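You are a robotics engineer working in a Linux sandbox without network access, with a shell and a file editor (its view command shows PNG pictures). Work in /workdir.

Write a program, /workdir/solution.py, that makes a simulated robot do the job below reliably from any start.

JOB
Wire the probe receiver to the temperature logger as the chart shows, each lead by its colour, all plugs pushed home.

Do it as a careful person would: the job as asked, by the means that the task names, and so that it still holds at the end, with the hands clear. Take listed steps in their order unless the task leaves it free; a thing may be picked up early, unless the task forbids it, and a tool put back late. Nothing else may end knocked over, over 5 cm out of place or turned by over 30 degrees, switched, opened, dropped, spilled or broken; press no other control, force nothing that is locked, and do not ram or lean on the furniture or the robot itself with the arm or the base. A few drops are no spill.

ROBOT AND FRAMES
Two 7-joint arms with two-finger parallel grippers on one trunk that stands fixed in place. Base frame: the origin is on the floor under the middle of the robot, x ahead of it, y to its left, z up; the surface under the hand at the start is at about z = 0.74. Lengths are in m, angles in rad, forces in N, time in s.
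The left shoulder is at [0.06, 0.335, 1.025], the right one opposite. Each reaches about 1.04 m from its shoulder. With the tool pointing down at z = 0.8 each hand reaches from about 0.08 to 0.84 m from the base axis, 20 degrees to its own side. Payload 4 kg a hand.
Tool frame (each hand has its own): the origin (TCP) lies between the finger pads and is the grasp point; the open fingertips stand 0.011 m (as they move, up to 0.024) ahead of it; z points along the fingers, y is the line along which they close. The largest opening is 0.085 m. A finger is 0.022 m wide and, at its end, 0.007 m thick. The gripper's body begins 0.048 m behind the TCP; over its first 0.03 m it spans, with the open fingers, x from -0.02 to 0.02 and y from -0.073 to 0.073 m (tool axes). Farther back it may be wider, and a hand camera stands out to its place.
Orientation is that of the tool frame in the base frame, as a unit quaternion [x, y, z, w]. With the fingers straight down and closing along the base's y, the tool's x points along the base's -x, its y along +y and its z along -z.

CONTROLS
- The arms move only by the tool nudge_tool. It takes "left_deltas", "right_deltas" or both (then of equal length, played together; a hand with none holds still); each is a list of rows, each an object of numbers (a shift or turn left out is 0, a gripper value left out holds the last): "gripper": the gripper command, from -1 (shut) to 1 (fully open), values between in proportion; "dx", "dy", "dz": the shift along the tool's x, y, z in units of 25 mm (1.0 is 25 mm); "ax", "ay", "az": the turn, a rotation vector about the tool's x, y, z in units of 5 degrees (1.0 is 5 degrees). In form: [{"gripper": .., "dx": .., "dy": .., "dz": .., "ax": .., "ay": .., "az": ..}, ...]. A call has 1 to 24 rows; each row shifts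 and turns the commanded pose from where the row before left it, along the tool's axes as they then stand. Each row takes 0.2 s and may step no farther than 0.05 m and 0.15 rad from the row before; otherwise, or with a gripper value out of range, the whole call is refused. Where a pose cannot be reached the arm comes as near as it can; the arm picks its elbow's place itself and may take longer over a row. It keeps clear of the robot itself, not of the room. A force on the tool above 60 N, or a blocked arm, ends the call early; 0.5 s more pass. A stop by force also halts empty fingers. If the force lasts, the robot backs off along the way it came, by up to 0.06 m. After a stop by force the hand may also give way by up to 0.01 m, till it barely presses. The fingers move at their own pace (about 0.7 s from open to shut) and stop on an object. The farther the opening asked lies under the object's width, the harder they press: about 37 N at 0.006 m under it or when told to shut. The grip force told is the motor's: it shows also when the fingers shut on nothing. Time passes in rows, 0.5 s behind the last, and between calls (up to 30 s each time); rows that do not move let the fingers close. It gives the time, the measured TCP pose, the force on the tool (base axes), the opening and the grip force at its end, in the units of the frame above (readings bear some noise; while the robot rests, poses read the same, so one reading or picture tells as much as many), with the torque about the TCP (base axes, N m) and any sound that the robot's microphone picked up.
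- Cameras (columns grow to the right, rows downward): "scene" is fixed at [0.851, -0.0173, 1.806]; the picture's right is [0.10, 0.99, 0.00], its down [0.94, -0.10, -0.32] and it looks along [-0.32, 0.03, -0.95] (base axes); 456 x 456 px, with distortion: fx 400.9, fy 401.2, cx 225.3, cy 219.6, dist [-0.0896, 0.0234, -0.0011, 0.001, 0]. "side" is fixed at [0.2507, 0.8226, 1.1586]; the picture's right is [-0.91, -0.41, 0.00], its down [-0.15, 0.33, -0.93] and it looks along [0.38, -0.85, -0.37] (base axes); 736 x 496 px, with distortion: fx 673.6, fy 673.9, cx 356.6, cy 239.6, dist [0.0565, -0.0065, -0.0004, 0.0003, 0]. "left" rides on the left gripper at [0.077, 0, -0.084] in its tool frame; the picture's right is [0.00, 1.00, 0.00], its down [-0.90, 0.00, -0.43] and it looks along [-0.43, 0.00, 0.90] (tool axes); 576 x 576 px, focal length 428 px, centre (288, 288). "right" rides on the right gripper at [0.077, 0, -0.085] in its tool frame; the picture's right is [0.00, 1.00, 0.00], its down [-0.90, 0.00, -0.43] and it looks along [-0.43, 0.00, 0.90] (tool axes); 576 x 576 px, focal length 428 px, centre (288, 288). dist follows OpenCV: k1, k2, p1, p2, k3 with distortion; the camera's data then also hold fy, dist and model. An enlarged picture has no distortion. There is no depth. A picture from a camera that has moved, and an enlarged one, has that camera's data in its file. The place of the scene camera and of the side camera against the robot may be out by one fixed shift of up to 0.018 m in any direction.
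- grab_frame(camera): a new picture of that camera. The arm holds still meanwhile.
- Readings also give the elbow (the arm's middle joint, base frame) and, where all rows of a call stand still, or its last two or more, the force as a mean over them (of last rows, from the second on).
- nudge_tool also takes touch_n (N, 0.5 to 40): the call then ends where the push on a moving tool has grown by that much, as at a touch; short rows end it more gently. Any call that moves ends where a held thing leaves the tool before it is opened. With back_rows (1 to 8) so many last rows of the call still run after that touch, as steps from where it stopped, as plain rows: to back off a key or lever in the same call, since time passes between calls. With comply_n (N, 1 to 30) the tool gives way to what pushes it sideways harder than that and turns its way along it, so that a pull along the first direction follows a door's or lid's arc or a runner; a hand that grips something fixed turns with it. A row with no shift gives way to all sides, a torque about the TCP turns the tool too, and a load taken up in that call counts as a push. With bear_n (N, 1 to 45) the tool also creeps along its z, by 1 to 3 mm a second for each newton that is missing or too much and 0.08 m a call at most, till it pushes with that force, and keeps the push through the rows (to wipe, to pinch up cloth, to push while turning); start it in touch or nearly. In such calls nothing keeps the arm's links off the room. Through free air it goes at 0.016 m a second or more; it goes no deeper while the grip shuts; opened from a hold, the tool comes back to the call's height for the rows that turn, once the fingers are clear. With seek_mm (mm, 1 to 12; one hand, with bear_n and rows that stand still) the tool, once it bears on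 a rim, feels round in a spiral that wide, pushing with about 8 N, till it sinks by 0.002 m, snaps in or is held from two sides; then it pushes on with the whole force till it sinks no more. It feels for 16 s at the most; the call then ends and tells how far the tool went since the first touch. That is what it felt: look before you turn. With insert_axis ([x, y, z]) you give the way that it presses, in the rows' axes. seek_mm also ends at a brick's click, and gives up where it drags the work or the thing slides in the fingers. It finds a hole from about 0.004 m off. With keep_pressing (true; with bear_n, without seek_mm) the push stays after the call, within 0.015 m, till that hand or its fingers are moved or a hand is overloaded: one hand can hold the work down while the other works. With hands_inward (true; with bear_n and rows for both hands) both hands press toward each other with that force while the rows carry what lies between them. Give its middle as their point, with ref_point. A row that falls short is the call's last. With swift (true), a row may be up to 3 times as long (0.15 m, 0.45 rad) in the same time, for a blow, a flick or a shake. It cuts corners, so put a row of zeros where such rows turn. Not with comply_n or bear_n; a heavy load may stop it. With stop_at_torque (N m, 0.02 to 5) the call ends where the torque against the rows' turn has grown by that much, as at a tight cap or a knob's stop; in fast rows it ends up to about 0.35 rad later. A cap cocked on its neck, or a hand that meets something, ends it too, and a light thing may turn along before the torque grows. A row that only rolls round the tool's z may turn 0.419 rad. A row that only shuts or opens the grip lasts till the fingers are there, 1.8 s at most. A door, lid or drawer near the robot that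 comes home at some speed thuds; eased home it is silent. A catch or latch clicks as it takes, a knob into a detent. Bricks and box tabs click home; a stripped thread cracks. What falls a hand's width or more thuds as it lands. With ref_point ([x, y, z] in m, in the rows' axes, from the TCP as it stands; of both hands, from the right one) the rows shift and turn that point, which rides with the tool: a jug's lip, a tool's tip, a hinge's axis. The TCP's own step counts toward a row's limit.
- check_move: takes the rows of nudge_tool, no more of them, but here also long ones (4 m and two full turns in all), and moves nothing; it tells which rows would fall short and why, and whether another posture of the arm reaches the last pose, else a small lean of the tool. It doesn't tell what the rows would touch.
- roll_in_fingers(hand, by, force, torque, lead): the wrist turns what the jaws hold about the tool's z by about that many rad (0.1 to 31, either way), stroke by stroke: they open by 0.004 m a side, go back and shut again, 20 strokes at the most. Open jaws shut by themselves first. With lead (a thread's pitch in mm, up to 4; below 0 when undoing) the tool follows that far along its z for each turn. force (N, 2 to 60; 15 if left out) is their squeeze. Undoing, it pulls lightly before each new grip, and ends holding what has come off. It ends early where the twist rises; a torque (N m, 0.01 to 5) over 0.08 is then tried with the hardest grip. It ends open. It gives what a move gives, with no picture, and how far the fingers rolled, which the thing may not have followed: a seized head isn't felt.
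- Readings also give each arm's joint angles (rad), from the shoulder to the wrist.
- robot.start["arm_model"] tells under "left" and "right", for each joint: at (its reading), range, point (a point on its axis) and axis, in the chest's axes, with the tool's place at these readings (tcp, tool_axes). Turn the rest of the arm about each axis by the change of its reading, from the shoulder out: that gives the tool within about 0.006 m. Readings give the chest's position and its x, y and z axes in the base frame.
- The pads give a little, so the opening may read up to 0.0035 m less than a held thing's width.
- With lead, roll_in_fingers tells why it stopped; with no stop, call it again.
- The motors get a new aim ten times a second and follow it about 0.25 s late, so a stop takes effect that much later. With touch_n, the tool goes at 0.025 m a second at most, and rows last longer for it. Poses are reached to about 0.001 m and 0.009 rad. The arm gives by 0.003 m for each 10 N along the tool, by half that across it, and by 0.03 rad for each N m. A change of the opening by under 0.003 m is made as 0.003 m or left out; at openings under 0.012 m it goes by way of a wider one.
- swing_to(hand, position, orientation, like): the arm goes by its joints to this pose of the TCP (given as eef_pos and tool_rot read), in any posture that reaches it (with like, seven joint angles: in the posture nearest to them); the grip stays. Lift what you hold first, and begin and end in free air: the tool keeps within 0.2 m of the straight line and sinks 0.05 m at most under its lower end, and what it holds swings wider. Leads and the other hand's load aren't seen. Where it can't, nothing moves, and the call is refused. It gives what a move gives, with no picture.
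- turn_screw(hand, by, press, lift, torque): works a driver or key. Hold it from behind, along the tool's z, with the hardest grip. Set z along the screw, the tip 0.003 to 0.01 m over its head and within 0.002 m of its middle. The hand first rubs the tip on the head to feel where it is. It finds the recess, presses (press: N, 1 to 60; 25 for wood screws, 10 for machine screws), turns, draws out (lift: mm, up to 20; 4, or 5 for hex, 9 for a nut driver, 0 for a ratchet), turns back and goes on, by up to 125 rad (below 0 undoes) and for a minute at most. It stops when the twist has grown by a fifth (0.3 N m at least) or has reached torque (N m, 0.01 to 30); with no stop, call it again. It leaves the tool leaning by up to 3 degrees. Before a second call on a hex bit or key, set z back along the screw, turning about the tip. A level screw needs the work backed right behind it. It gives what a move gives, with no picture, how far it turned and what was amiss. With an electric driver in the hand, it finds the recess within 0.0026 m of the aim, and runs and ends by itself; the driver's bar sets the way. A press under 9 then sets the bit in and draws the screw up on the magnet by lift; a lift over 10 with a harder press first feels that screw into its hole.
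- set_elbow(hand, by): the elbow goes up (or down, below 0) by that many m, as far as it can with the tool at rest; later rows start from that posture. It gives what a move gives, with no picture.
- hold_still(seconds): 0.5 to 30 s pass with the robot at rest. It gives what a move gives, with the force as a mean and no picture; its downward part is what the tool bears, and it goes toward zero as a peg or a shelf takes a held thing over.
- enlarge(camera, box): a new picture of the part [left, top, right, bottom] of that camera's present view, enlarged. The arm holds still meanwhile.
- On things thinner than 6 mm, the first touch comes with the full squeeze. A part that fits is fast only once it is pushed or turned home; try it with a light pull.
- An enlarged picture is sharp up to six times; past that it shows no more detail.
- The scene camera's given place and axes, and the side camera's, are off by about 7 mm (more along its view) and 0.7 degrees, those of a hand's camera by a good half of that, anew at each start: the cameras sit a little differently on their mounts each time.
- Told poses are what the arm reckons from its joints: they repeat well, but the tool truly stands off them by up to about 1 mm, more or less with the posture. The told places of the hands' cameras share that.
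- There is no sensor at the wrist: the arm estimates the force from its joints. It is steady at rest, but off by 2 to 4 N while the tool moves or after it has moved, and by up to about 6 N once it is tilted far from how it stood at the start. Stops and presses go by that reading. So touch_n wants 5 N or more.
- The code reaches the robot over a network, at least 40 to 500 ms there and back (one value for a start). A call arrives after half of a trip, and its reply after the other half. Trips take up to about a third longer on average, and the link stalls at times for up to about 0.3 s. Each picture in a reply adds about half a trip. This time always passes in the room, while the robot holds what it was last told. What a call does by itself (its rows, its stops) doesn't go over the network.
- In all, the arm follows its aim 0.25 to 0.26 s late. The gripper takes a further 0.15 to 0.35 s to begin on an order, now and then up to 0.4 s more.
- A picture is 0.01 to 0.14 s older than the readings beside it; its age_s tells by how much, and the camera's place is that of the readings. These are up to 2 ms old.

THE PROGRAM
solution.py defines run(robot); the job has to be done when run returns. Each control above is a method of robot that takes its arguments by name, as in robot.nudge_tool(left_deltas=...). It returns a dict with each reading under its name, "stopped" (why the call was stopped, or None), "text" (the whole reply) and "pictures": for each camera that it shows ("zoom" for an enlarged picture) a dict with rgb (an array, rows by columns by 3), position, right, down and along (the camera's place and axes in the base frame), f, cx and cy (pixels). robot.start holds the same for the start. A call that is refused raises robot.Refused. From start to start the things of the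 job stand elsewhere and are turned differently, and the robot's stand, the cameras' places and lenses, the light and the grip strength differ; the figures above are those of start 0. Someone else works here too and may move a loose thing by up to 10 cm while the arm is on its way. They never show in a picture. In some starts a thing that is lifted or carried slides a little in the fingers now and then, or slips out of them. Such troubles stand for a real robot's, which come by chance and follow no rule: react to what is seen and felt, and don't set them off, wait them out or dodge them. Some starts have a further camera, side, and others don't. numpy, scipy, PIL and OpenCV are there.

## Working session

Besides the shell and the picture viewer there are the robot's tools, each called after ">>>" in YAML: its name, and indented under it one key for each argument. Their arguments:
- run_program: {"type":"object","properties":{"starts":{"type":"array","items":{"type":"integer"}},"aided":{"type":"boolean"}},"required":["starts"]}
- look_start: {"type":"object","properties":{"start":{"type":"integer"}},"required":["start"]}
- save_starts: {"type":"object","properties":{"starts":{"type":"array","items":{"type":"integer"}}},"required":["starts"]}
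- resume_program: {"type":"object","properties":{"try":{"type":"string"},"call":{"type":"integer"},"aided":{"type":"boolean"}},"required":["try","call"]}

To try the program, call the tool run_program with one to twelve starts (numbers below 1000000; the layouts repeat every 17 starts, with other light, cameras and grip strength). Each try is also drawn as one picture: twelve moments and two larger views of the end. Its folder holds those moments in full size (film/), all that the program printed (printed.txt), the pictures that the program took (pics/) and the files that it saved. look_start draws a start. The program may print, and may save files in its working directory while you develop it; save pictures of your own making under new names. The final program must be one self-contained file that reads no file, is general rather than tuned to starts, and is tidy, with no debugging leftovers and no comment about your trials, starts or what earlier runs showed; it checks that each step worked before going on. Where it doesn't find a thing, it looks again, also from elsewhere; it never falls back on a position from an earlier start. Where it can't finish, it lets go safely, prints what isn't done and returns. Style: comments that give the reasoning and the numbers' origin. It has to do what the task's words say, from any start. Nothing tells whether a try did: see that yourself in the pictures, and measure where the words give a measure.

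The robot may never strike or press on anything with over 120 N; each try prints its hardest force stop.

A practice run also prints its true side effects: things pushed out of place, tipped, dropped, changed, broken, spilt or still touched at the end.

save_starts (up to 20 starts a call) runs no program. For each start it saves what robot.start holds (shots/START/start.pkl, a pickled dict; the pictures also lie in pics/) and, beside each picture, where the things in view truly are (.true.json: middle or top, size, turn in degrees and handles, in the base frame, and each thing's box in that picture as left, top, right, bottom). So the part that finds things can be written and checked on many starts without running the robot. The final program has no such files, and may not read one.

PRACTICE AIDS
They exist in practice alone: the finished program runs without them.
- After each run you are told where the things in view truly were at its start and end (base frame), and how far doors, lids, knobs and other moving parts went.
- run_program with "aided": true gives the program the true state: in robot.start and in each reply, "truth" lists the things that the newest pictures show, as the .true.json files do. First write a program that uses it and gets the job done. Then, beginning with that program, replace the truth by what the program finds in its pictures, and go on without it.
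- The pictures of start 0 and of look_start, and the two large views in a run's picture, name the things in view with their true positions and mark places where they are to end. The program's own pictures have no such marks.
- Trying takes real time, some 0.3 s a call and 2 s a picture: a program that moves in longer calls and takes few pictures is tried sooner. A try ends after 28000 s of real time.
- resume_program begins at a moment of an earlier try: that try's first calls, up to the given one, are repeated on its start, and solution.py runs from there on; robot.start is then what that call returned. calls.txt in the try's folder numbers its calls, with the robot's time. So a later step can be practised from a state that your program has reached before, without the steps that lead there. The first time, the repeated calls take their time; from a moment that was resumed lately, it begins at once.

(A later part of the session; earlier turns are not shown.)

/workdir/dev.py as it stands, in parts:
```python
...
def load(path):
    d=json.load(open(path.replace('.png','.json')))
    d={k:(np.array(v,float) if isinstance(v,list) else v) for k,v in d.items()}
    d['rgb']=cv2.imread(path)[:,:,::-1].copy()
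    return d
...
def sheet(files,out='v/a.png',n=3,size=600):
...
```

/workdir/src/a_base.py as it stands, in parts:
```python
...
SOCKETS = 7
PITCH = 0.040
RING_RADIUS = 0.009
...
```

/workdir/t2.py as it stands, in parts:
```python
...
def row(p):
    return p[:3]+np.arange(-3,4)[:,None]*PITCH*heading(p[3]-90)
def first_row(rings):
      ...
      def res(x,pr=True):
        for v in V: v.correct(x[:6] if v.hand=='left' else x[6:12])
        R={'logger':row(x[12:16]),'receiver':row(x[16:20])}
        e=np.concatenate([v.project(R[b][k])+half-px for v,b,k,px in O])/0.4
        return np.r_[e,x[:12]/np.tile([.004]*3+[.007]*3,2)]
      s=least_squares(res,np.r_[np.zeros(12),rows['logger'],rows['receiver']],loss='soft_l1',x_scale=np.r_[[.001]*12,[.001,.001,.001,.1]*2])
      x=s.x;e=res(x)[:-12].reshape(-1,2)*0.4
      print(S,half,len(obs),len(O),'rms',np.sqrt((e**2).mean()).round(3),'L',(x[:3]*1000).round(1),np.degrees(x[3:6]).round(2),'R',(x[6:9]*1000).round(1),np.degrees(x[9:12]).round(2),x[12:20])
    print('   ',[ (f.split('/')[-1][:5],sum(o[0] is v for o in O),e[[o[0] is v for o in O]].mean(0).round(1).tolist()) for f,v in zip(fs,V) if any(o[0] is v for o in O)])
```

```bash
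cd /workdir && sed -i "s/return p\[:3\]+np.arange(-3,4)\[:,None\]\*PITCH\*heading(p\[3\]-90)/return p[:3]+np.arange(-3,4)[:,None]*(p[4] if len(p)>4 else PITCH)*heading(p[3]-90)/; s/row(x\[12:16\]),'receiver':row(x\[16:20\])/row(x[12:17]),'receiver':row(x[17:22])/; s/rows\['logger'\],rows\['receiver'\]\]/rows['logger'],.04,rows['receiver'],.04]/; s/\[.001,.001,.001,.1\]\*2/[.001,.001,.001,.1,.0002]*2/; s/x\[12:20\])/x[12:22])/" t2.py && python t2.py
```

```text
0 0 165 154 rms 0.548 L [-1.7 -0.1 -4.3] [-0.51 -0.23  0.2 ] R [-1.5  0.7  4.5] [ 0.35 -0.16 -0.03] [ 0.5603 -0.0596  0.7819  5.7629  0.0379  0.6594 -0.0495  0.7821 -0.0372  0.0379]
0 0.5 165 154 rms 0.545 L [-1.7 -0.  -4.4] [-0.57 -0.18  0.19] R [-1.4  0.8  4.4] [ 0.29 -0.11 -0.03] [ 0.5603 -0.0596  0.7819  5.7681  0.0379  0.6594 -0.0495  0.7821 -0.0363  0.0379]
    [('000_l', 8, [-0.1, -0.2]), ('000_r', 12, [0.1, 0.1]), ('002_l', 1, [-0.3, -0.1]), ('004_r', 14, [-0.5, -0.3]), ('007_r', 14, [-0.4, 0.2]), ('009_r', 14, [0.1, 0.1]), ('011_r', 14, [0.2, 0.6]), ('014_r', 14, [0.5, -0.6]), ('016_r', 6, [0.2, -0.4]), ('019_l', 14, [0.6, 1.2]), ('021_l', 13, [-0.6, 0.7]), ('024_l', 14, [-0.0, -0.6]), ('026_l', 14, [-0.0, -0.2]), ('029_l', 2, [0.5, 0.2])]
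2 0 159 146 rms 0.346 L [ 3.8 -1.4  5.3] [-0.29 -0.01  0.45] R [1.1 1.  3.6] [ 0.01 -0.17 -0.19] [ 0.562  -0.0428  0.782   1.625   0.0379  0.6681 -0.0338  0.7819  0.5339  0.038 ]
2 0.5 159 146 rms 0.343 L [ 3.9 -1.3  5.3] [-0.35  0.04  0.44] R [1.1 1.1 3.5] [-0.04 -0.12 -0.19] [ 0.562  -0.0428  0.782   1.6271  0.0379  0.6681 -0.0338  0.7819  0.533   0.038 ]
    [('000_l', 3, [-0.2, 0.3]), ('000_r', 13, [-0.2, 0.2]), ('004_r', 14, [-0.9, -0.3]), ('007_r', 14, [-0.1, -0.0]), ('009_r', 13, [0.4, 0.0]), ('011_r', 14, [-0.0, 0.2]), ('014_r', 14, [0.3, 0.0]), ('017_r', 4, [0.6, -0.3]), ('019_l', 14, [0.2, 0.6]), ('022_l', 13, [-0.3, -0.3]), ('024_l', 14, [0.2, -0.2]), ('027_l', 14, [-0.2, 0.0]), ('029_l', 2, [0.1, -0.5])]
3 0 163 148 rms 0.713 L [-2.  -2.6  1.3] [-0.42  0.25  0.16] R [-0.6 -0.8 -1.5] [-0.06 -0.42  0.06] [ 0.6169 -0.0239  0.7816 -0.2376  0.0381  0.71   -0.0115  0.7812 -1.1519  0.038 ]
3 0.5 163 148 rms 0.718 L [-2.  -2.6  1.2] [-0.48  0.3   0.16] R [-0.4 -0.7 -1.6] [-0.1  -0.38  0.06] [ 0.6169 -0.0239  0.7816 -0.2279  0.0381  0.71   -0.0115  0.7812 -1.1579  0.038 ]
    [('000_l', 4, [-0.1, -0.0]), ('000_r', 12, [-0.1, 0.2]), ('002_l', 1, [-0.7, 0.2]), ('004_r', 14, [0.0, 0.4]), ('007_r', 14, [-0.5, 0.1]), ('009_r', 13, [-0.3, 0.1]), ('012_r', 14, [1.2, -0.2]), ('014_r', 14, [0.2, -1.4]), ('017_r', 4, [-0.4, -0.3]), ('019_l', 14, [1.5, 0.1]), ('022_l', 14, [0.3, 1.3]), ('024_l', 14, [-0.4, -0.3]), ('027_l', 14, [-0.8, -0.5]), ('029_l', 2, [-0.2, -0.0])]
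5 0 161 149 rms 0.633 L [ 0.6 -4.7 -1.5] [-0.28  0.21  0.45] R [-0.3 -1.   0.7] [-0.08 -0.5   0.2 ] [ 0.5779 -0.025   0.7803 -0.0756  0.0381  0.6892 -0.0321  0.7804  0.5512  0.0381]
5 0.5 161 149 rms 0.636 L [ 0.7 -4.6 -1.5] [-0.34  0.25  0.45] R [-0.2 -0.8  0.6] [-0.13 -0.45  0.2 ] [ 0.5779 -0.025   0.7803 -0.0639  0.0381  0.6892 -0.0321  0.7804  0.5518  0.0381]
    [('000_l', 6, [-0.2, -0.1]), ('000_r', 11, [0.2, 0.5]), ('002_l', 2, [0.3, -0.2]), ('004_r', 13, [0.0, 0.7]), ('006_r', 14, [-0.3, 0.3]), ('009_r', 12, [-0.0, -0.0]), ('011_r', 14, [1.1, -0.7]), ('014_r', 14, [-0.2, -1.5]), ('016_r', 5, [-0.2, -0.2]), ('019_l', 14, [0.9, -0.2]), ('021_l', 13, [0.7, 0.8]), ('024_l', 14, [-0.3, 0.5]), ('026_l', 14, [-0.8, -0.5]), ('029_l', 3, [-0.4, -0.4])]
12 0 160 147 rms 0.688 L [ 1.6 -1.5 -3.7] [-0.04 -0.13 -0.29] R [0.1 1.6 2.8] [ 0.13 -0.28 -0.33] [ 0.5723 -0.0829  0.7811 -0.3664  0.0381  0.67   -0.0876  0.781   2.5746  0.0381]
12 0.5 160 147 rms 0.681 L [ 1.7 -1.4 -3.8] [-0.09 -0.07 -0.3 ] R [0.2 1.7 2.8] [ 0.08 -0.24 -0.33] [ 0.5723 -0.0829  0.7811 -0.3567  0.0381  0.67   -0.0876  0.781   2.5795  0.0381]
    [('000_l', 8, [0.0, 0.2]), ('000_r', 7, [-0.1, -0.1]), ('004_r', 13, [0.1, -0.3]), ('007_r', 14, [0.3, -0.0]), ('009_r', 14, [0.4, -0.0]), ('011_r', 14, [-0.9, -0.0]), ('014_r', 14, [-0.8, 0.5]), ('016_r', 8, [0.3, 0.1]), ('019_l', 14, [-2.1, -0.4]), ('021_l', 13, [0.0, -1.3]), ('024_l', 14, [0.2, 0.7]), ('026_l', 14, [0.4, 0.2])]
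15 0 155 146 rms 0.562 L [-2.5 -2.6 -2.2] [-0.29 -0.02  0.27] R [  0.6   0.8 -11.5] [-0.09 -0.38 -0.42] [ 0.6083 -0.0515  0.7814 -0.088   0.0382  0.7123 -0.0543  0.781  -0.4561  0.0382]
15 0.5 155 146 rms 0.567 L [-2.5 -2.5 -2.3] [-0.34  0.04  0.26] R [  0.7   0.9 -11.6] [-0.15 -0.33 -0.42] [ 0.6083 -0.0515  0.7814 -0.0803  0.0382  0.7123 -0.0544  0.781  -0.4586  0.0382]
    [('000_l', 2, [0.3, 0.1]), ('000_r', 12, [0.2, 0.1]), ('002_l', 2, [-0.2, 0.3]), ('004_r', 12, [-0.1, 0.9]), ('007_r', 14, [0.0, 0.2]), ('009_r', 14, [0.2, -0.0]), ('011_r', 14, [0.2, -0.3]), ('014_r', 14, [-0.6, -1.0]), ('016_r', 6, [-0.3, -0.0]), ('019_l', 14, [0.1, -0.8]), ('021_l', 13, [0.7, 0.9]), ('024_l', 14, [-0.1, 0.6]), ('026_l', 14, [-0.4, -0.7]), ('029_l', 1, [-1.2, -1.0])]
1 0 162 148 rms 0.306 L [ 1.6  3.7 -5.9] [ 0.3  -0.31 -0.04] R [-3.9 -1.  -0.3] [0.22 0.41 0.06] [ 0.559  -0.0323  0.7801  1.5874  0.0381  0.658  -0.0545  0.7803 -1.3889  0.0381]
1 0.5 162 148 rms 0.315 L [ 1.6  3.8 -6.2] [ 0.26 -0.25 -0.04] R [-3.9 -0.9 -0.4] [0.16 0.46 0.06] [ 0.559  -0.0322  0.7802  1.593   0.0381  0.658  -0.0545  0.7803 -1.3937  0.0381]
    [('000_l', 3, [0.3, 0.6]), ('000_r', 14, [-0.1, 0.1]), ('002_l', 2, [0.2, 1.0]), ('004_r', 14, [0.4, 0.8]), ('007_r', 14, [-0.0, -0.0]), ('009_r', 13, [-0.2, -0.2]), ('011_r', 14, [0.2, -0.2]), ('014_r', 13, [-0.3, -0.0]), ('017_r', 6, [0.1, -0.2]), ('019_l', 8, [0.4, 0.2]), ('021_l', 9, [-0.1, -0.4]), ('024_l', 10, [0.2, -0.4]), ('026_l', 14, [-0.2, 0.1]), ('029_l', 14, [-0.1, 0.1])]
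9 0 143 132 rms 0.581 L [-3.9 -2.1  3.4] [-0.3   0.42  0.62] R [-3.2  1.  -8.1] [-0.29 -0.01 -0.08] [ 0.6183  0.0604  0.7811 -0.0997  0.0379  0.7121  0.037   0.7815  4.2759  0.0379]
9 0.5 143 132 rms 0.587 L [-3.8 -2.   3.3] [-0.35  0.46  0.62] R [-3.1  1.1 -8.1] [-0.34  0.03 -0.08] [ 0.6183  0.0604  0.7811 -0.1053  0.0379  0.7121  0.037   0.7815  4.2768  0.0379]
    [('000_l', 1, [-0.6, 0.5]), ('000_r', 10, [0.2, 0.1]), ('002_l', 5, [-0.0, 0.6]), ('004_r', 12, [-0.3, 0.4]), ('007_r', 14, [-0.4, -0.4]), ('009_r', 12, [-0.2, 0.1]), ('012_r', 14, [0.6, -0.0]), ('014_r', 13, [0.2, -0.1]), ('019_l', 8, [0.9, -0.4]), ('021_l', 8, [0.6, 0.1]), ('024_l', 14, [-0.6, -1.2]), ('026_l', 14, [0.1, 0.3]), ('029_l', 7, [0.1, 1.3])]
```

```bash
cd /workdir && sed -i 's/^PITCH = 0.040/PITCH = 0.038/' src/a_base.py && ls runs/00[4-8]_start0/pics/*.png | tr '\n' ' '; echo; cat runs/007_start0/solution.py | tail -75; grep -n -i "plug" runs/007_start0/printed.txt | head -20 | cut -c1-400
```

```text
runs/004_start0/pics/000_left.png runs/004_start0/pics/000_right.png runs/004_start0/pics/000_scene.png runs/004_start0/pics/000_side.png runs/004_start0/pics/010_left.png runs/004_start0/pics/013_left.png runs/004_start0/pics/015_left.png runs/004_start0/pics/017_left.png runs/004_start0/pics/019_left.png runs/004_start0/pics/021_left.png runs/004_start0/pics/024_left.png runs/004_start0/pics/026_left.png runs/004_start0/pics/028_left.png runs/004_start0/pics/031_left.png runs/004_start0/pics/033_left.png runs/004_start0/pics/035_left.png runs/004_start0/pics/038_right.png runs/004_start0/pics/039_side.png runs/005_start0/pics/000_left.png runs/005_start0/pics/000_right.png runs/005_start0/pics/000_scene.png runs/005_start0/pics/000_side.png runs/006_start0/pics/000_left.png runs/006_start0/pics/000_right.png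 runs/006_start0/pics/000_scene.png runs/006_start0/pics/000_side.png runs/006_start0/pics/014_side.png runs/006_start0/pics/017_side.png runs/006_start0/pics/019_side.png runs/006_start0/pics/021_side.png runs/006_start0/pics/024_side.png runs/006_start0/pics/026_left.png runs/006_start0/pics/027_right.png runs/006_start0/pics/031_left.png runs/006_start0/pics/032_side.png runs/006_start0/pics/033_scene.png runs/007_start0/pics/016_left.png runs/007_start0/pics/019_left.png runs/007_start0/pics/023_left.png runs/007_start0/pics/025_left.png runs/007_start0/pics/026_left.png runs/007_start0/pics/027_left.png runs/007_start0/pics/028_left.png runs/007_start0/pics/029_left.png runs/007_start0/pics/030_left.png runs/007_start0/pics/033_left.png runs/007_start0/pics/035_left.png runs/007_start0/pics/037_left.png runs/007_start0/pics/038_zoom.png runs/007_start0/pics/039_right.png runs/007_start0/pics/042_left.png runs/007_start0/pics/043_right.png runs/007_start0/pics/044_side.png runs/008_start0/pics/045_side.png runs/008_start0/pics/048_left.png runs/008_start0/pics/049_right.png runs/008_start0/pics/050_side.png runs/008_start0/pics/053_left.png runs/008_start0/pics/054_right.png runs/008_start0/pics/056_left.png runs/008_start0/pics/059_left.png runs/008_start0/pics/060_zoom.png runs/008_start0/pics/062_right.png runs/008_start0/pics/065_right.png runs/008_start0/pics/066_zoom.png 
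import numpy as np, time, pickle
from scipy.spatial.transform import Rotation as Rot
np.set_printoptions(precision=4,suppress=True,linewidth=160)
UP=np.array([0,0,1.])
def unit(v): v=np.asarray(v,float); return v/np.linalg.norm(v)
def pose(r,h): return np.array(r[h+'_eef_pos']), Rot.from_quat(r[h+'_tool_rot']).as_matrix()
def rows_to(p0,R0,p1,R1,step=0.04,turn=0.13,grip=None):
    rv=Rot.from_matrix(R0.T@R1).as_rotvec()
    n=max(1,int(np.ceil(max(np.linalg.norm(p1-p0)/step,np.linalg.norm(rv)/turn))))
    rows=[];R=R0
    for i in range(n):
        d=R.T@(p1-p0)/n/0.025; a=np.degrees(rv/n)/5
        row=dict(dx=d[0],dy=d[1],dz=d[2],ax=a[0],ay=a[1],az=a[2])
        row={k:float(v) for k,v in row.items()}
        if grip is not None: row['gripper']=grip
        rows.append(row); R=R@Rot.from_rotvec(rv/n).as_matrix()
    return rows
DOWN=np.diag([-1.,1,-1])
def toolR(pin,up,th):
    th=np.radians(th); pin=unit(pin); up=unit(up)
    z=pin*np.sin(th)-up*np.cos(th); x=pin*np.cos(th)+up*np.sin(th)
    return np.column_stack([x,np.cross(z,x),z])
def hd(deg): return np.array([np.cos(np.radians(deg)),np.sin(np.radians(deg)),0])
def G(w): return float(np.clip(w/0.085*2-1,-1,1))
class B:
    def __init__(s,robot): s.robot=robot; s.r=robot.start
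    def go(s,h,p,R=None,step=0.04,turn=0.13,grip=None,**kw):
        p=np.array(p,float)
        if R is None: R=pose(s.r,h)[1]
        rows=rows_to(*pose(s.r,h),p,R,step,turn,grip)
        for i in range(0,len(rows),24):
            s.r=s.robot.nudge_tool(**{h+'_deltas':rows[i:i+24]},**kw)
        s.show(h,p,R)
    def show(s,h,p=None,R=None):
        r=s.r;P,Q=pose(r,h)
        extra=[l for l in r['text'].split('\n') if not any(l.startswith(k) for k in ('clock','left_','right_','chest','left joints','right joints'))]
        print('t',r['clock'],h,P,'err',None if p is None else ((P-p)*1000).round(1),None if R is None else np.degrees(Rot.from_matrix(Q@R.T).as_rotvec()).round(1),'F',r[h+'_wrist_force'],'w',r[h+'_grip_width'],r[h+'_grip_force'],'q',np.round(r[h+'_joint angles'],2),r['stopped'],extra)
    def grip(s,h,g):
        s.r=s.robot.nudge_tool(**{h+'_deltas':[{'gripper':g}]}); s.show(h)
    def go2(s,tl,tr,step=0.03,turn=0.12,**kw):
        T={'left':tl,'right':tr};n=1
        for h in T:
            p0,R0=pose(s.r,h);n=max(n,len(rows_to(p0,R0,np.array(T[h][0]),T[h][1],step,turn)))
        rows={}
        for h in T:
            p0,R0=pose(s.r,h);p1,R1=np.array(T[h][0]),T[h][1]
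            rv=Rot.from_matrix(R0.T@R1).as_rotvec()
            rows[h]=rows_to(p0,R0,p1,R1,max(np.linalg.norm(p1-p0)/(n-.5),1e-9),max(np.linalg.norm(rv)/(n-.5),1e-9))
        for i in range(0,n,24):
            s.r=s.robot.nudge_tool(left_deltas=rows['left'][i:i+24],right_deltas=rows['right'][i:i+24],**kw)
        for h in T: s.show(h,np.array(T[h][0]),T[h][1])
def run(robot):
    b=B(robot)
    RL=toolR(-UP,hd(90),50);RR=toolR(-UP,hd(180),45)
    def tr(c='left',quiet=False):
        g=robot.grab_frame(camera=c);T=sorted([t for t in g['truth'] if t['name']=='red plug'],key=lambda t:t['centre'][2]);print([(t['centre'],t['yaw'],t['tilt']) for t in T]); return T[0]
    b.go('left',[0.42,0.12,0.86],RL)
    b.go('right',[0.38,-0.03,1.0],RR,step=0.02);tr()
    b.r=robot.hold_still(seconds=1.0);tr()
    b.go('right',[0.38,-0.03,1.025],RR,step=0.001);tr()
    b.go('right',[0.38,-0.03,1.08],RR,step=0.005)
    for i in range(6): t=tr()
    c=np.array(t['centre'])+0.003*UP
    p=c+0.014*hd(90)+0.010*UP
    b.go('left',p+0.06*hd(90),RL,grip=G(0.045));tr()
    b.go('left',p,RL,step=0.015);tr()
    b.grip('left',-1);tr();robot.enlarge(camera='left',box=[168,230,408,470]);robot.grab_frame(camera='right')
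    b.go('right',[0.38,-0.10,0.90],RR,step=0.02);tr();tr('right');tr('side')
```

```bash
cd /workdir && python -c "
from dev import *
p='runs/007_start0/pics/';q='runs/008_start0/pics/'
sheet([p+'030_left.png',p+'035_left.png',p+'038_zoom.png',p+'043_right.png',q+'053_left.png',q+'060_zoom.png'],n=3,size=576)
"; cat runs/007_start0/printed.txt | cut -c1-200 | sed -n 6,22p; cat runs/007_start0/pics/038_zoom.json; python -c "
import json
for t in json.load(open('shots/0/pics/000_left.true.json'))[:3]: print(t)" 2>&1 | cut -c1-400
```

```text
[([0.432, -0.018, 0.775], -41.0, 9), ([0.4, -0.031, 1.013], -90.0, 3)]
t 38.6 right [ 0.3795 -0.0298  1.0802] err [-0.5  0.2  0.2] [-0.3 -0.3  0.4] F [0.4, -0.6, -0.2] w 0.014 36.4 q [ 0.39  0.19 -0.99  1.94  1.05  1.16  1.31] None []
[([0.431, -0.016, 0.831], -40.0, 9), ([0.399, -0.03, 1.068], -90.0, 3)]
[([0.431, -0.016, 0.831], -40.0, 9), ([0.399, -0.03, 1.068], -90.0, 3)]
[([0.431, -0.016, 0.831], -40.0, 9), ([0.399, -0.03, 1.068], -90.0, 3)]
[([0.431, -0.016, 0.831], -40.0, 9), ([0.399, -0.03, 1.068], -90.0, 3)]
[([0.431, -0.016, 0.831], -40.0, 9), ([0.399, -0.03, 1.068], -90.0, 3)]
[([0.431, -0.016, 0.831], -40.0, 9), ([0.399, -0.03, 1.068], -90.0, 3)]
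t 40.8 left [0.4312 0.0572 0.8442] err [ 0.2 -0.8  0.2] [0.3 0.2 0.1] F [1.0, -0.7, 0.4] w 0.0454 0.0 q [-0.17  0.7  -0.51  2.07 -0.92  0.45 -0.95] None []
[([0.431, -0.016, 0.831], -40.0, 9), ([0.399, -0.03, 1.068], -90.0, 3)]
t 42.3 left [ 0.4307 -0.0018  0.8441] err [-0.3  0.2  0.1] [-0.2 -0.1  0.1] F [1.9, -0.5, -0.7] w 0.0454 0.1 q [-0.04  0.73 -0.55  2.02 -0.98  0.36 -1.  ] None []
[([0.431, -0.017, 0.83], -40.0, 9), ([0.399, -0.03, 1.068], -90.0, 3)]
t 43.8 left [ 0.4305 -0.0016  0.8442] err None None F [1.8, -0.6, -0.8] w 0.0194 36.3 q [-0.04  0.73 -0.55  2.02 -0.98  0.36 -1.  ] None []
[([0.43, -0.017, 0.83], -40.0, 8), ([0.399, -0.03, 1.068], -90.0, 3)]
t 46.7 right [ 0.3794 -0.0992  0.9   ] err [-0.6  0.8  0. ] [ 0.3  0.1 -0.1] F [0.7, -0.3, 0.2] w 0.014 36.3 q [ 0.54  0.51 -0.82  2.43  1.63  1.09  0.48] None []
[([0.43, -0.017, 0.83], -40.0, 8), ([0.399, -0.099, 0.888], -90.0, 3)]
[([0.43, -0.017, 0.83], -40.0, 8), ([0.399, -0.099, 0.888], -90.0, 3)]
{"position": [0.4297, 0.1108, 0.859], "right": [1.0, 0.0028, 0.0031], "down": [-0.0016, -0.4136, 0.9105], "along": [0.0039, -0.9105, -0.4136], "f": 1026.7, "cx": 288.0, "cy": 139.2, "age_s": 0.021}Traceback (most recent call last):
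  File "<string>", line 3, in <module>
    for t in json.load(open('shots/0/pics/000_left.true.json'))[:3]: print(t)
             ~~~~~~~~~~~~~~~~~~~~~~~~~~~~~~~~~~~~~~~~~~~~~~~~~~^^^^
KeyError: slice(None, 3, None)
```

View /workdir/v/a.png

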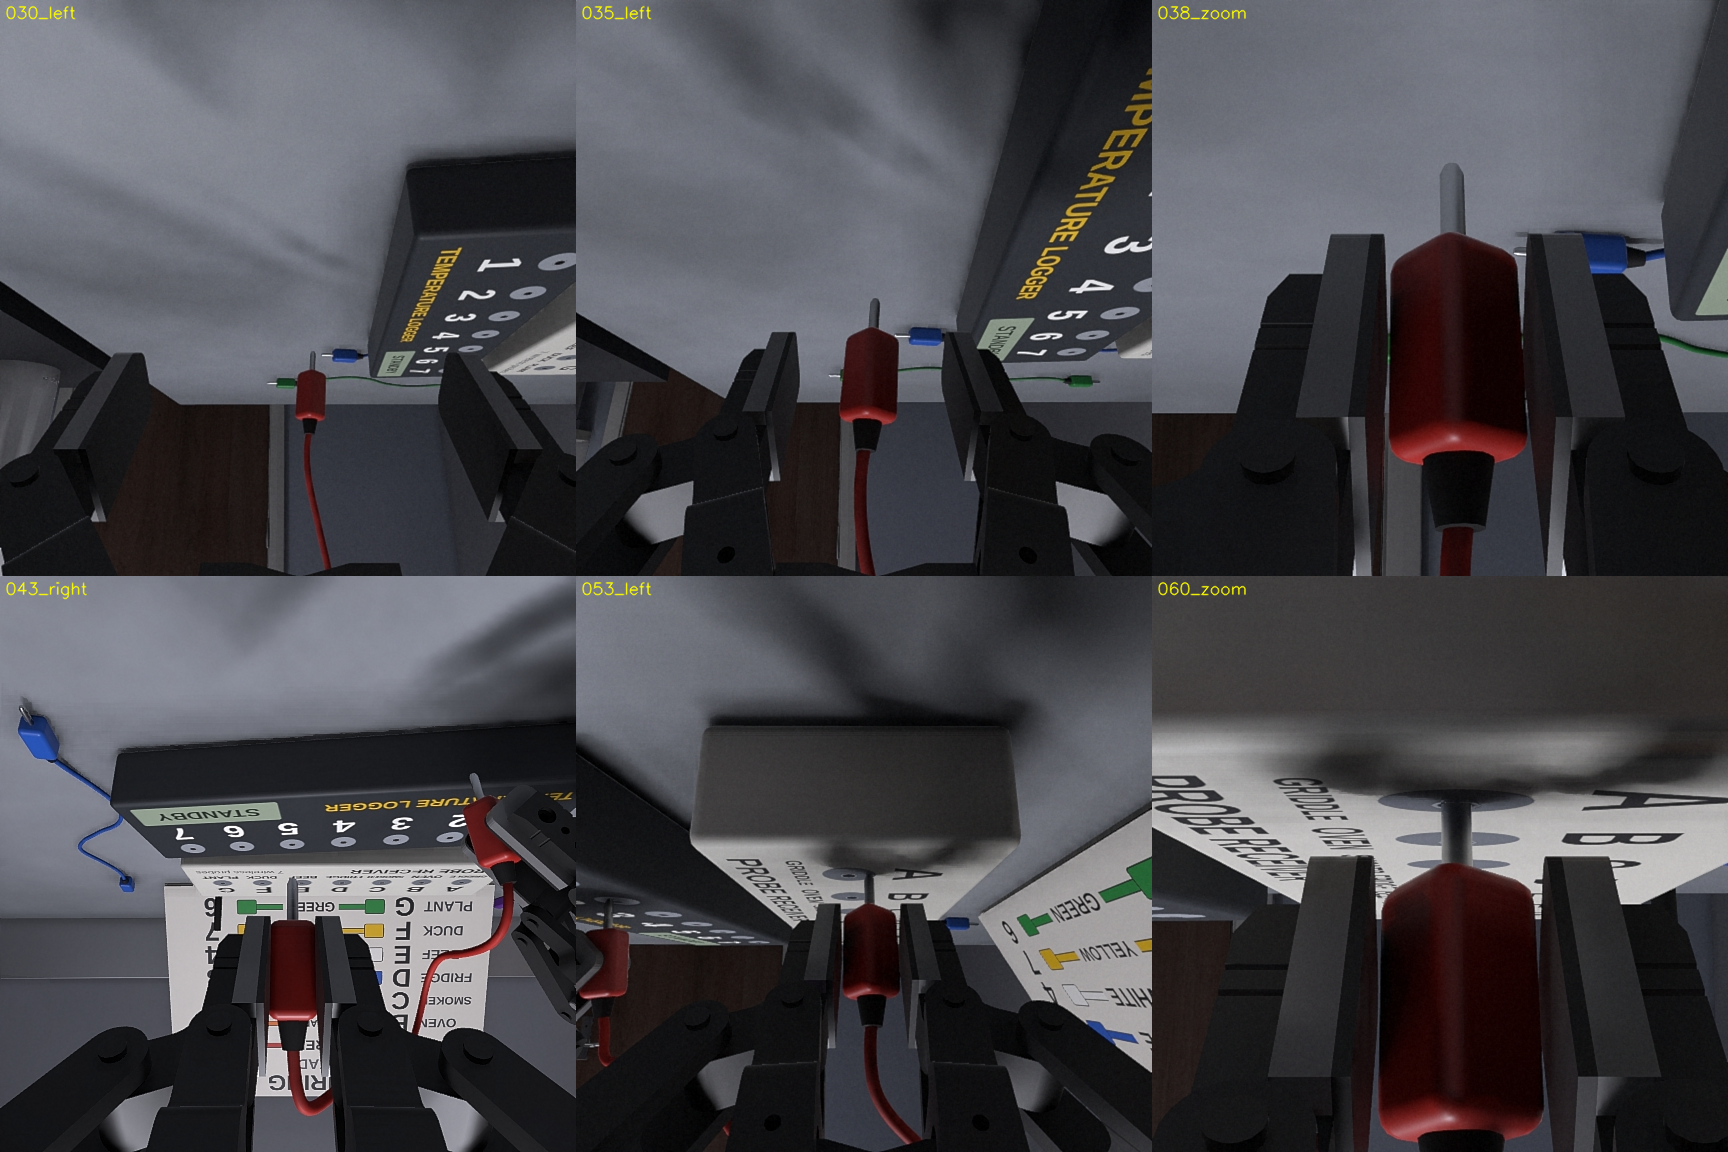

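```bash
cd /workdir && python -c "
from dev import *
fs=[f'shots/{s}/pics/'+sorted(f for f in __import__('os').listdir(f'shots/{s}/pics') if f.endswith('left.png'))[0] for s in range(17)]
sheet(fs,n=6,size=320)
for s in range(17):
    d=pickle.load(open(f'shots/{s}/start.pkl','rb'))
    print(s,np.round(d['left_joint angles'],2),np.round(d['right_joint angles'],2),d['left_eef_pos'],d['right_eef_pos'],d['chest position'])
"
```

```text
0 [-0.04  0.22 -0.52  1.54  0.11  1.42  2.66] [-0.14  0.31 -0.78  1.48  0.22  1.44  2.5 ] [0.4193, 0.1886, 1.0789] [0.4294, -0.164, 1.078] [0.0001, -0.0002, 1.0249]
1 [ 2.34 -0.79  1.39  1.58  0.78  1.69  2.24] [ 0.13  0.6  -0.57  1.21  0.32  1.42  2.47] [0.4618, 0.2862, 1.0593] [0.5333, -0.1056, 1.0182] [0.0, -0.0001, 1.0248]
2 [-0.15  0.3  -0.42  1.51  0.13  1.35  2.86] [ 0.21  0.36 -0.46  1.33  0.16  1.48  2.48] [0.4751, 0.2641, 1.0502] [0.4471, -0.1069, 1.0832] [0.0002, 0.0001, 1.0249]
3 [-0.61  0.52 -1.18  1.55  0.48  1.4   2.52] [ 0.05  0.58 -0.65  1.26  0.34  1.4   2.47] [0.4723, 0.2691, 1.035] [0.5281, -0.1271, 1.0172] [0.0001, 0.0001, 1.0249]
4 [-0.71  0.62 -1.75  1.56  0.62  1.69  2.14] [ 0.17  0.37 -0.51  1.39  0.18  1.43  2.46] [0.3972, 0.2313, 1.1013] [0.4468, -0.1092, 1.066] [-0.0002, -0.0001, 1.0249]
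5 [-0.58  0.45 -1.16  1.38  0.41  1.57  2.61] [-0.    0.59 -0.7   1.31  0.37  1.37  2.46] [0.4711, 0.2708, 1.1004] [0.5252, -0.138, 1.0079] [0.0001, -0.0, 1.0247]
6 [-0.32  0.5  -0.87  1.5   0.39  1.32  2.55] [-0.04  0.36 -0.72  1.47  0.24  1.4   2.45] [0.4958, 0.2245, 1.0117] [0.4378, -0.1396, 1.0601] [0.0001, 0.0003, 1.0246]
7 [-0.65  0.45 -1.18  1.48  0.41  1.48  2.62] [-0.26  0.54 -0.89  1.43  0.42  1.37  2.49] [0.4646, 0.2826, 1.0732] [0.5055, -0.199, 1.0171] [-0.0002, 0.0, 1.0248]
8 [-0.31  0.54 -0.91  1.51  0.43  1.3   2.5 ] [ 0.13  0.4  -0.57  1.47  0.22  1.34  2.42] [0.4988, 0.2163, 0.9982] [0.4468, -0.1074, 1.0321] [0.0001, -0.0, 1.0248]
9 [ 0.66  0.54  1.26  1.58 -0.52  1.4  -2.49] [ 0.09  0.34 -0.58  1.37  0.18  1.48  2.48] [0.4917, 0.3838, 1.0183] [0.4421, -0.1263, 1.087] [-0.0, -0.0, 1.0248]
10 [-0.14  0.48 -0.66  1.47  0.3   1.29  2.6 ] [-0.29  0.49 -0.89  1.38  0.38  1.45  2.55] [0.505, 0.2023, 1.0057] [0.5, -0.2132, 1.0532] [0.0, -0.0, 1.0248]
11 [-0.62  0.74 -1.22  1.42  0.69  1.45  2.56] [ 0.2   0.34 -0.45  1.31  0.15  1.53  2.51] [0.537, 0.3231, 0.9987] [0.4449, -0.1171, 1.1011] [0.0001, -0.0, 1.0247]
12 [-0.05  0.37 -0.76  1.47  0.26  1.4   2.43] [-0.48  0.55 -0.96  1.52  0.46  1.31  2.62] [0.4388, 0.137, 1.0562] [0.5074, -0.2771, 0.9991] [0.0, 0.0001, 1.0247]
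13 [-0.14  0.56 -0.84  1.31  0.41  1.45  2.47] [-0.3   0.52 -0.91  1.46  0.41  1.36  2.52] [0.5168, 0.1687, 1.0398] [0.4999, -0.2126, 1.0192] [-0.0, 0.0, 1.025]
14 [-0.    0.28 -0.59  1.44  0.15  1.47  2.56] [-0.34  0.34 -1.02  1.52  0.29  1.44  2.45] [0.4308, 0.1607, 1.0891] [0.4236, -0.1797, 1.0751] [-0.0002, 0.0001, 1.0248]
15 [-0.39  0.36 -0.72  1.59  0.24  1.28  2.77] [ 0.02  0.3  -0.59  1.39  0.17  1.5   2.53] [0.4686, 0.2752, 1.0232] [0.4353, -0.1495, 1.0977] [-0.0001, 0.0, 1.0249]
16 [-0.16  0.37 -0.48  1.59  0.18  1.23  2.79] [-0.2   0.56 -0.86  1.44  0.43  1.34  2.47] [0.4826, 0.2515, 1.0042] [0.5107, -0.1863, 1.0024] [-0.0, -0.0, 1.025]
```

View /workdir/v/a.png

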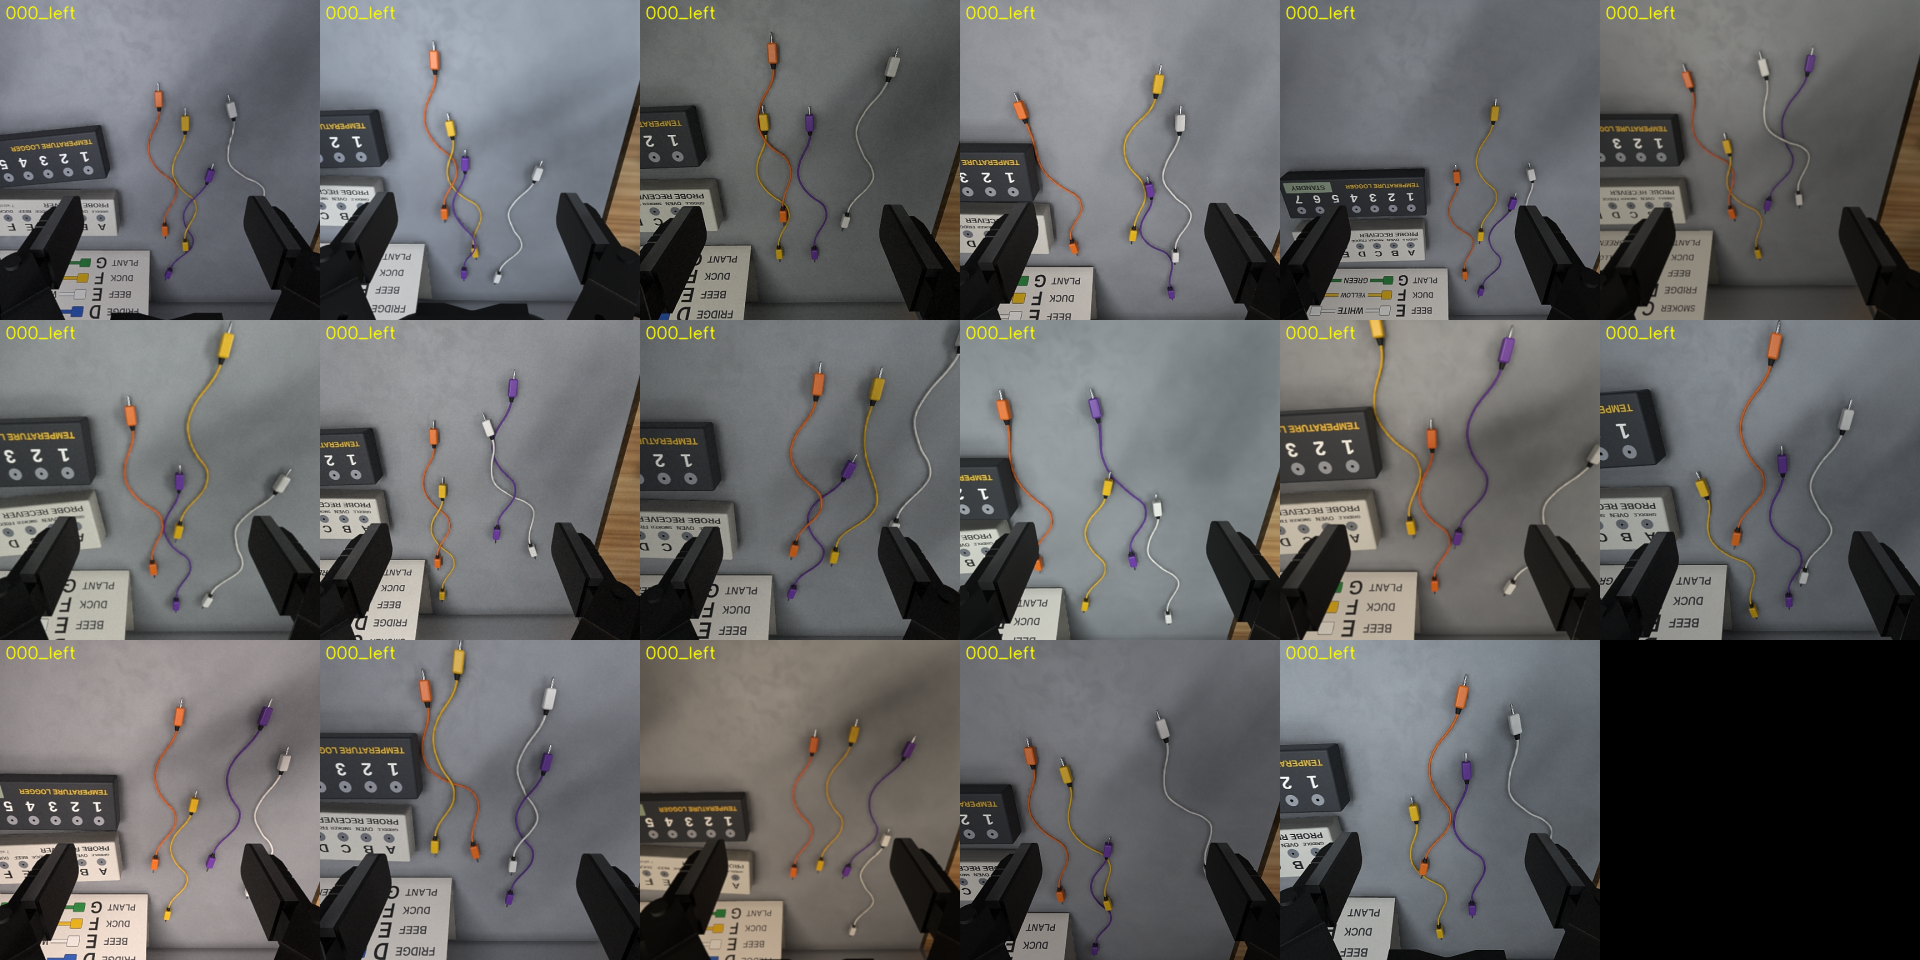

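```bash
cd /workdir && python - <<'EOF'
from dev import *
exec(open('src/a_base.py').read())
d=json.load(open('shots/0/pics/000_left.true.json')); print(type(d), list(d)[:5]); 
T=d['things'] if 'things' in d else list(d.values())[0]
print(T[1] if isinstance(T,list) else T)
import collections
H=collections.defaultdict(list)
for s in range(17):
  for cam in ('left','right'):
    p=load(f'shots/{s}/pics/000_{cam}.png');rgb=p['rgb'].astype(np.float32)
    px=rgb.reshape(-1,3);m=(px.min(1)>60)&(px.min(1)>0.7*px.max(1));g=np.median(px[m]/px[m].mean(1,keepdims=True),0)
    hsv=cv2.cvtColor(rgb/g/255,cv2.COLOR_RGB2HSV)
    m=((hsv[...,1]>0.35)&(hsv[...,2]>0.15)).astype(np.uint8);m=cv2.erode(m,np.ones((7,7),np.uint8))
    n,l,st,c=cv2.connectedComponentsWithStats(m)
    for i in range(1,n):
        if 15<st[i,4]<900:
            h=np.median((hsv[l==i][:,0]+30)%360-30);k=min(dict(red=0,orange=22,yellow=46,green=135,blue=222,purple=270).items(),key=lambda kv:abs(kv[1]-h))[0]
            H[k].append((h,np.median(hsv[l==i][:,1]),np.median(hsv[l==i][:,2])))
for k,v in H.items(): print(k,len(v),np.percentile(v,[0,5,50,95,100],axis=0).T.round(2).tolist())
EOF
```

```text
<class 'dict'> ['time_s', 'things']
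{'name': 'red plug', 'centre': [0.77, -0.341, 0.747], 'size': [0.014, 0.014, 0.05], 'yaw': -95.0, 'tilt': 90, 'foot_top_z': [0.74, 0.754]}
orange 51 [[19.14, 19.25, 22.98, 31.54, 33.23], [0.49, 0.52, 0.81, 0.88, 0.95], [0.2, 0.31, 0.74, 0.94, 1.07]]
yellow 142 [[40.87, 41.56, 43.35, 45.31, 46.89], [0.53, 0.62, 0.74, 0.91, 0.96], [0.19, 0.4, 0.62, 0.89, 1.02]]
purple 36 [[270.01, 270.56, 271.47, 272.22, 272.9], [0.42, 0.51, 0.61, 0.63, 0.64], [0.34, 0.38, 0.47, 0.65, 0.68]]
green 54 [[128.16, 128.45, 129.95, 131.01, 131.23], [0.53, 0.58, 0.64, 0.67, 0.7], [0.25, 0.27, 0.36, 0.47, 0.54]]
blue 53 [[219.49, 219.66, 220.79, 224.04, 225.99], [0.44, 0.56, 0.73, 0.77, 0.79], [0.34, 0.39, 0.5, 0.6, 0.72]]
red 27 [[1.91, 2.01, 2.49, 2.9, 3.06], [0.59, 0.66, 0.78, 0.82, 0.84], [0.32, 0.35, 0.5, 0.63, 0.66]]
```

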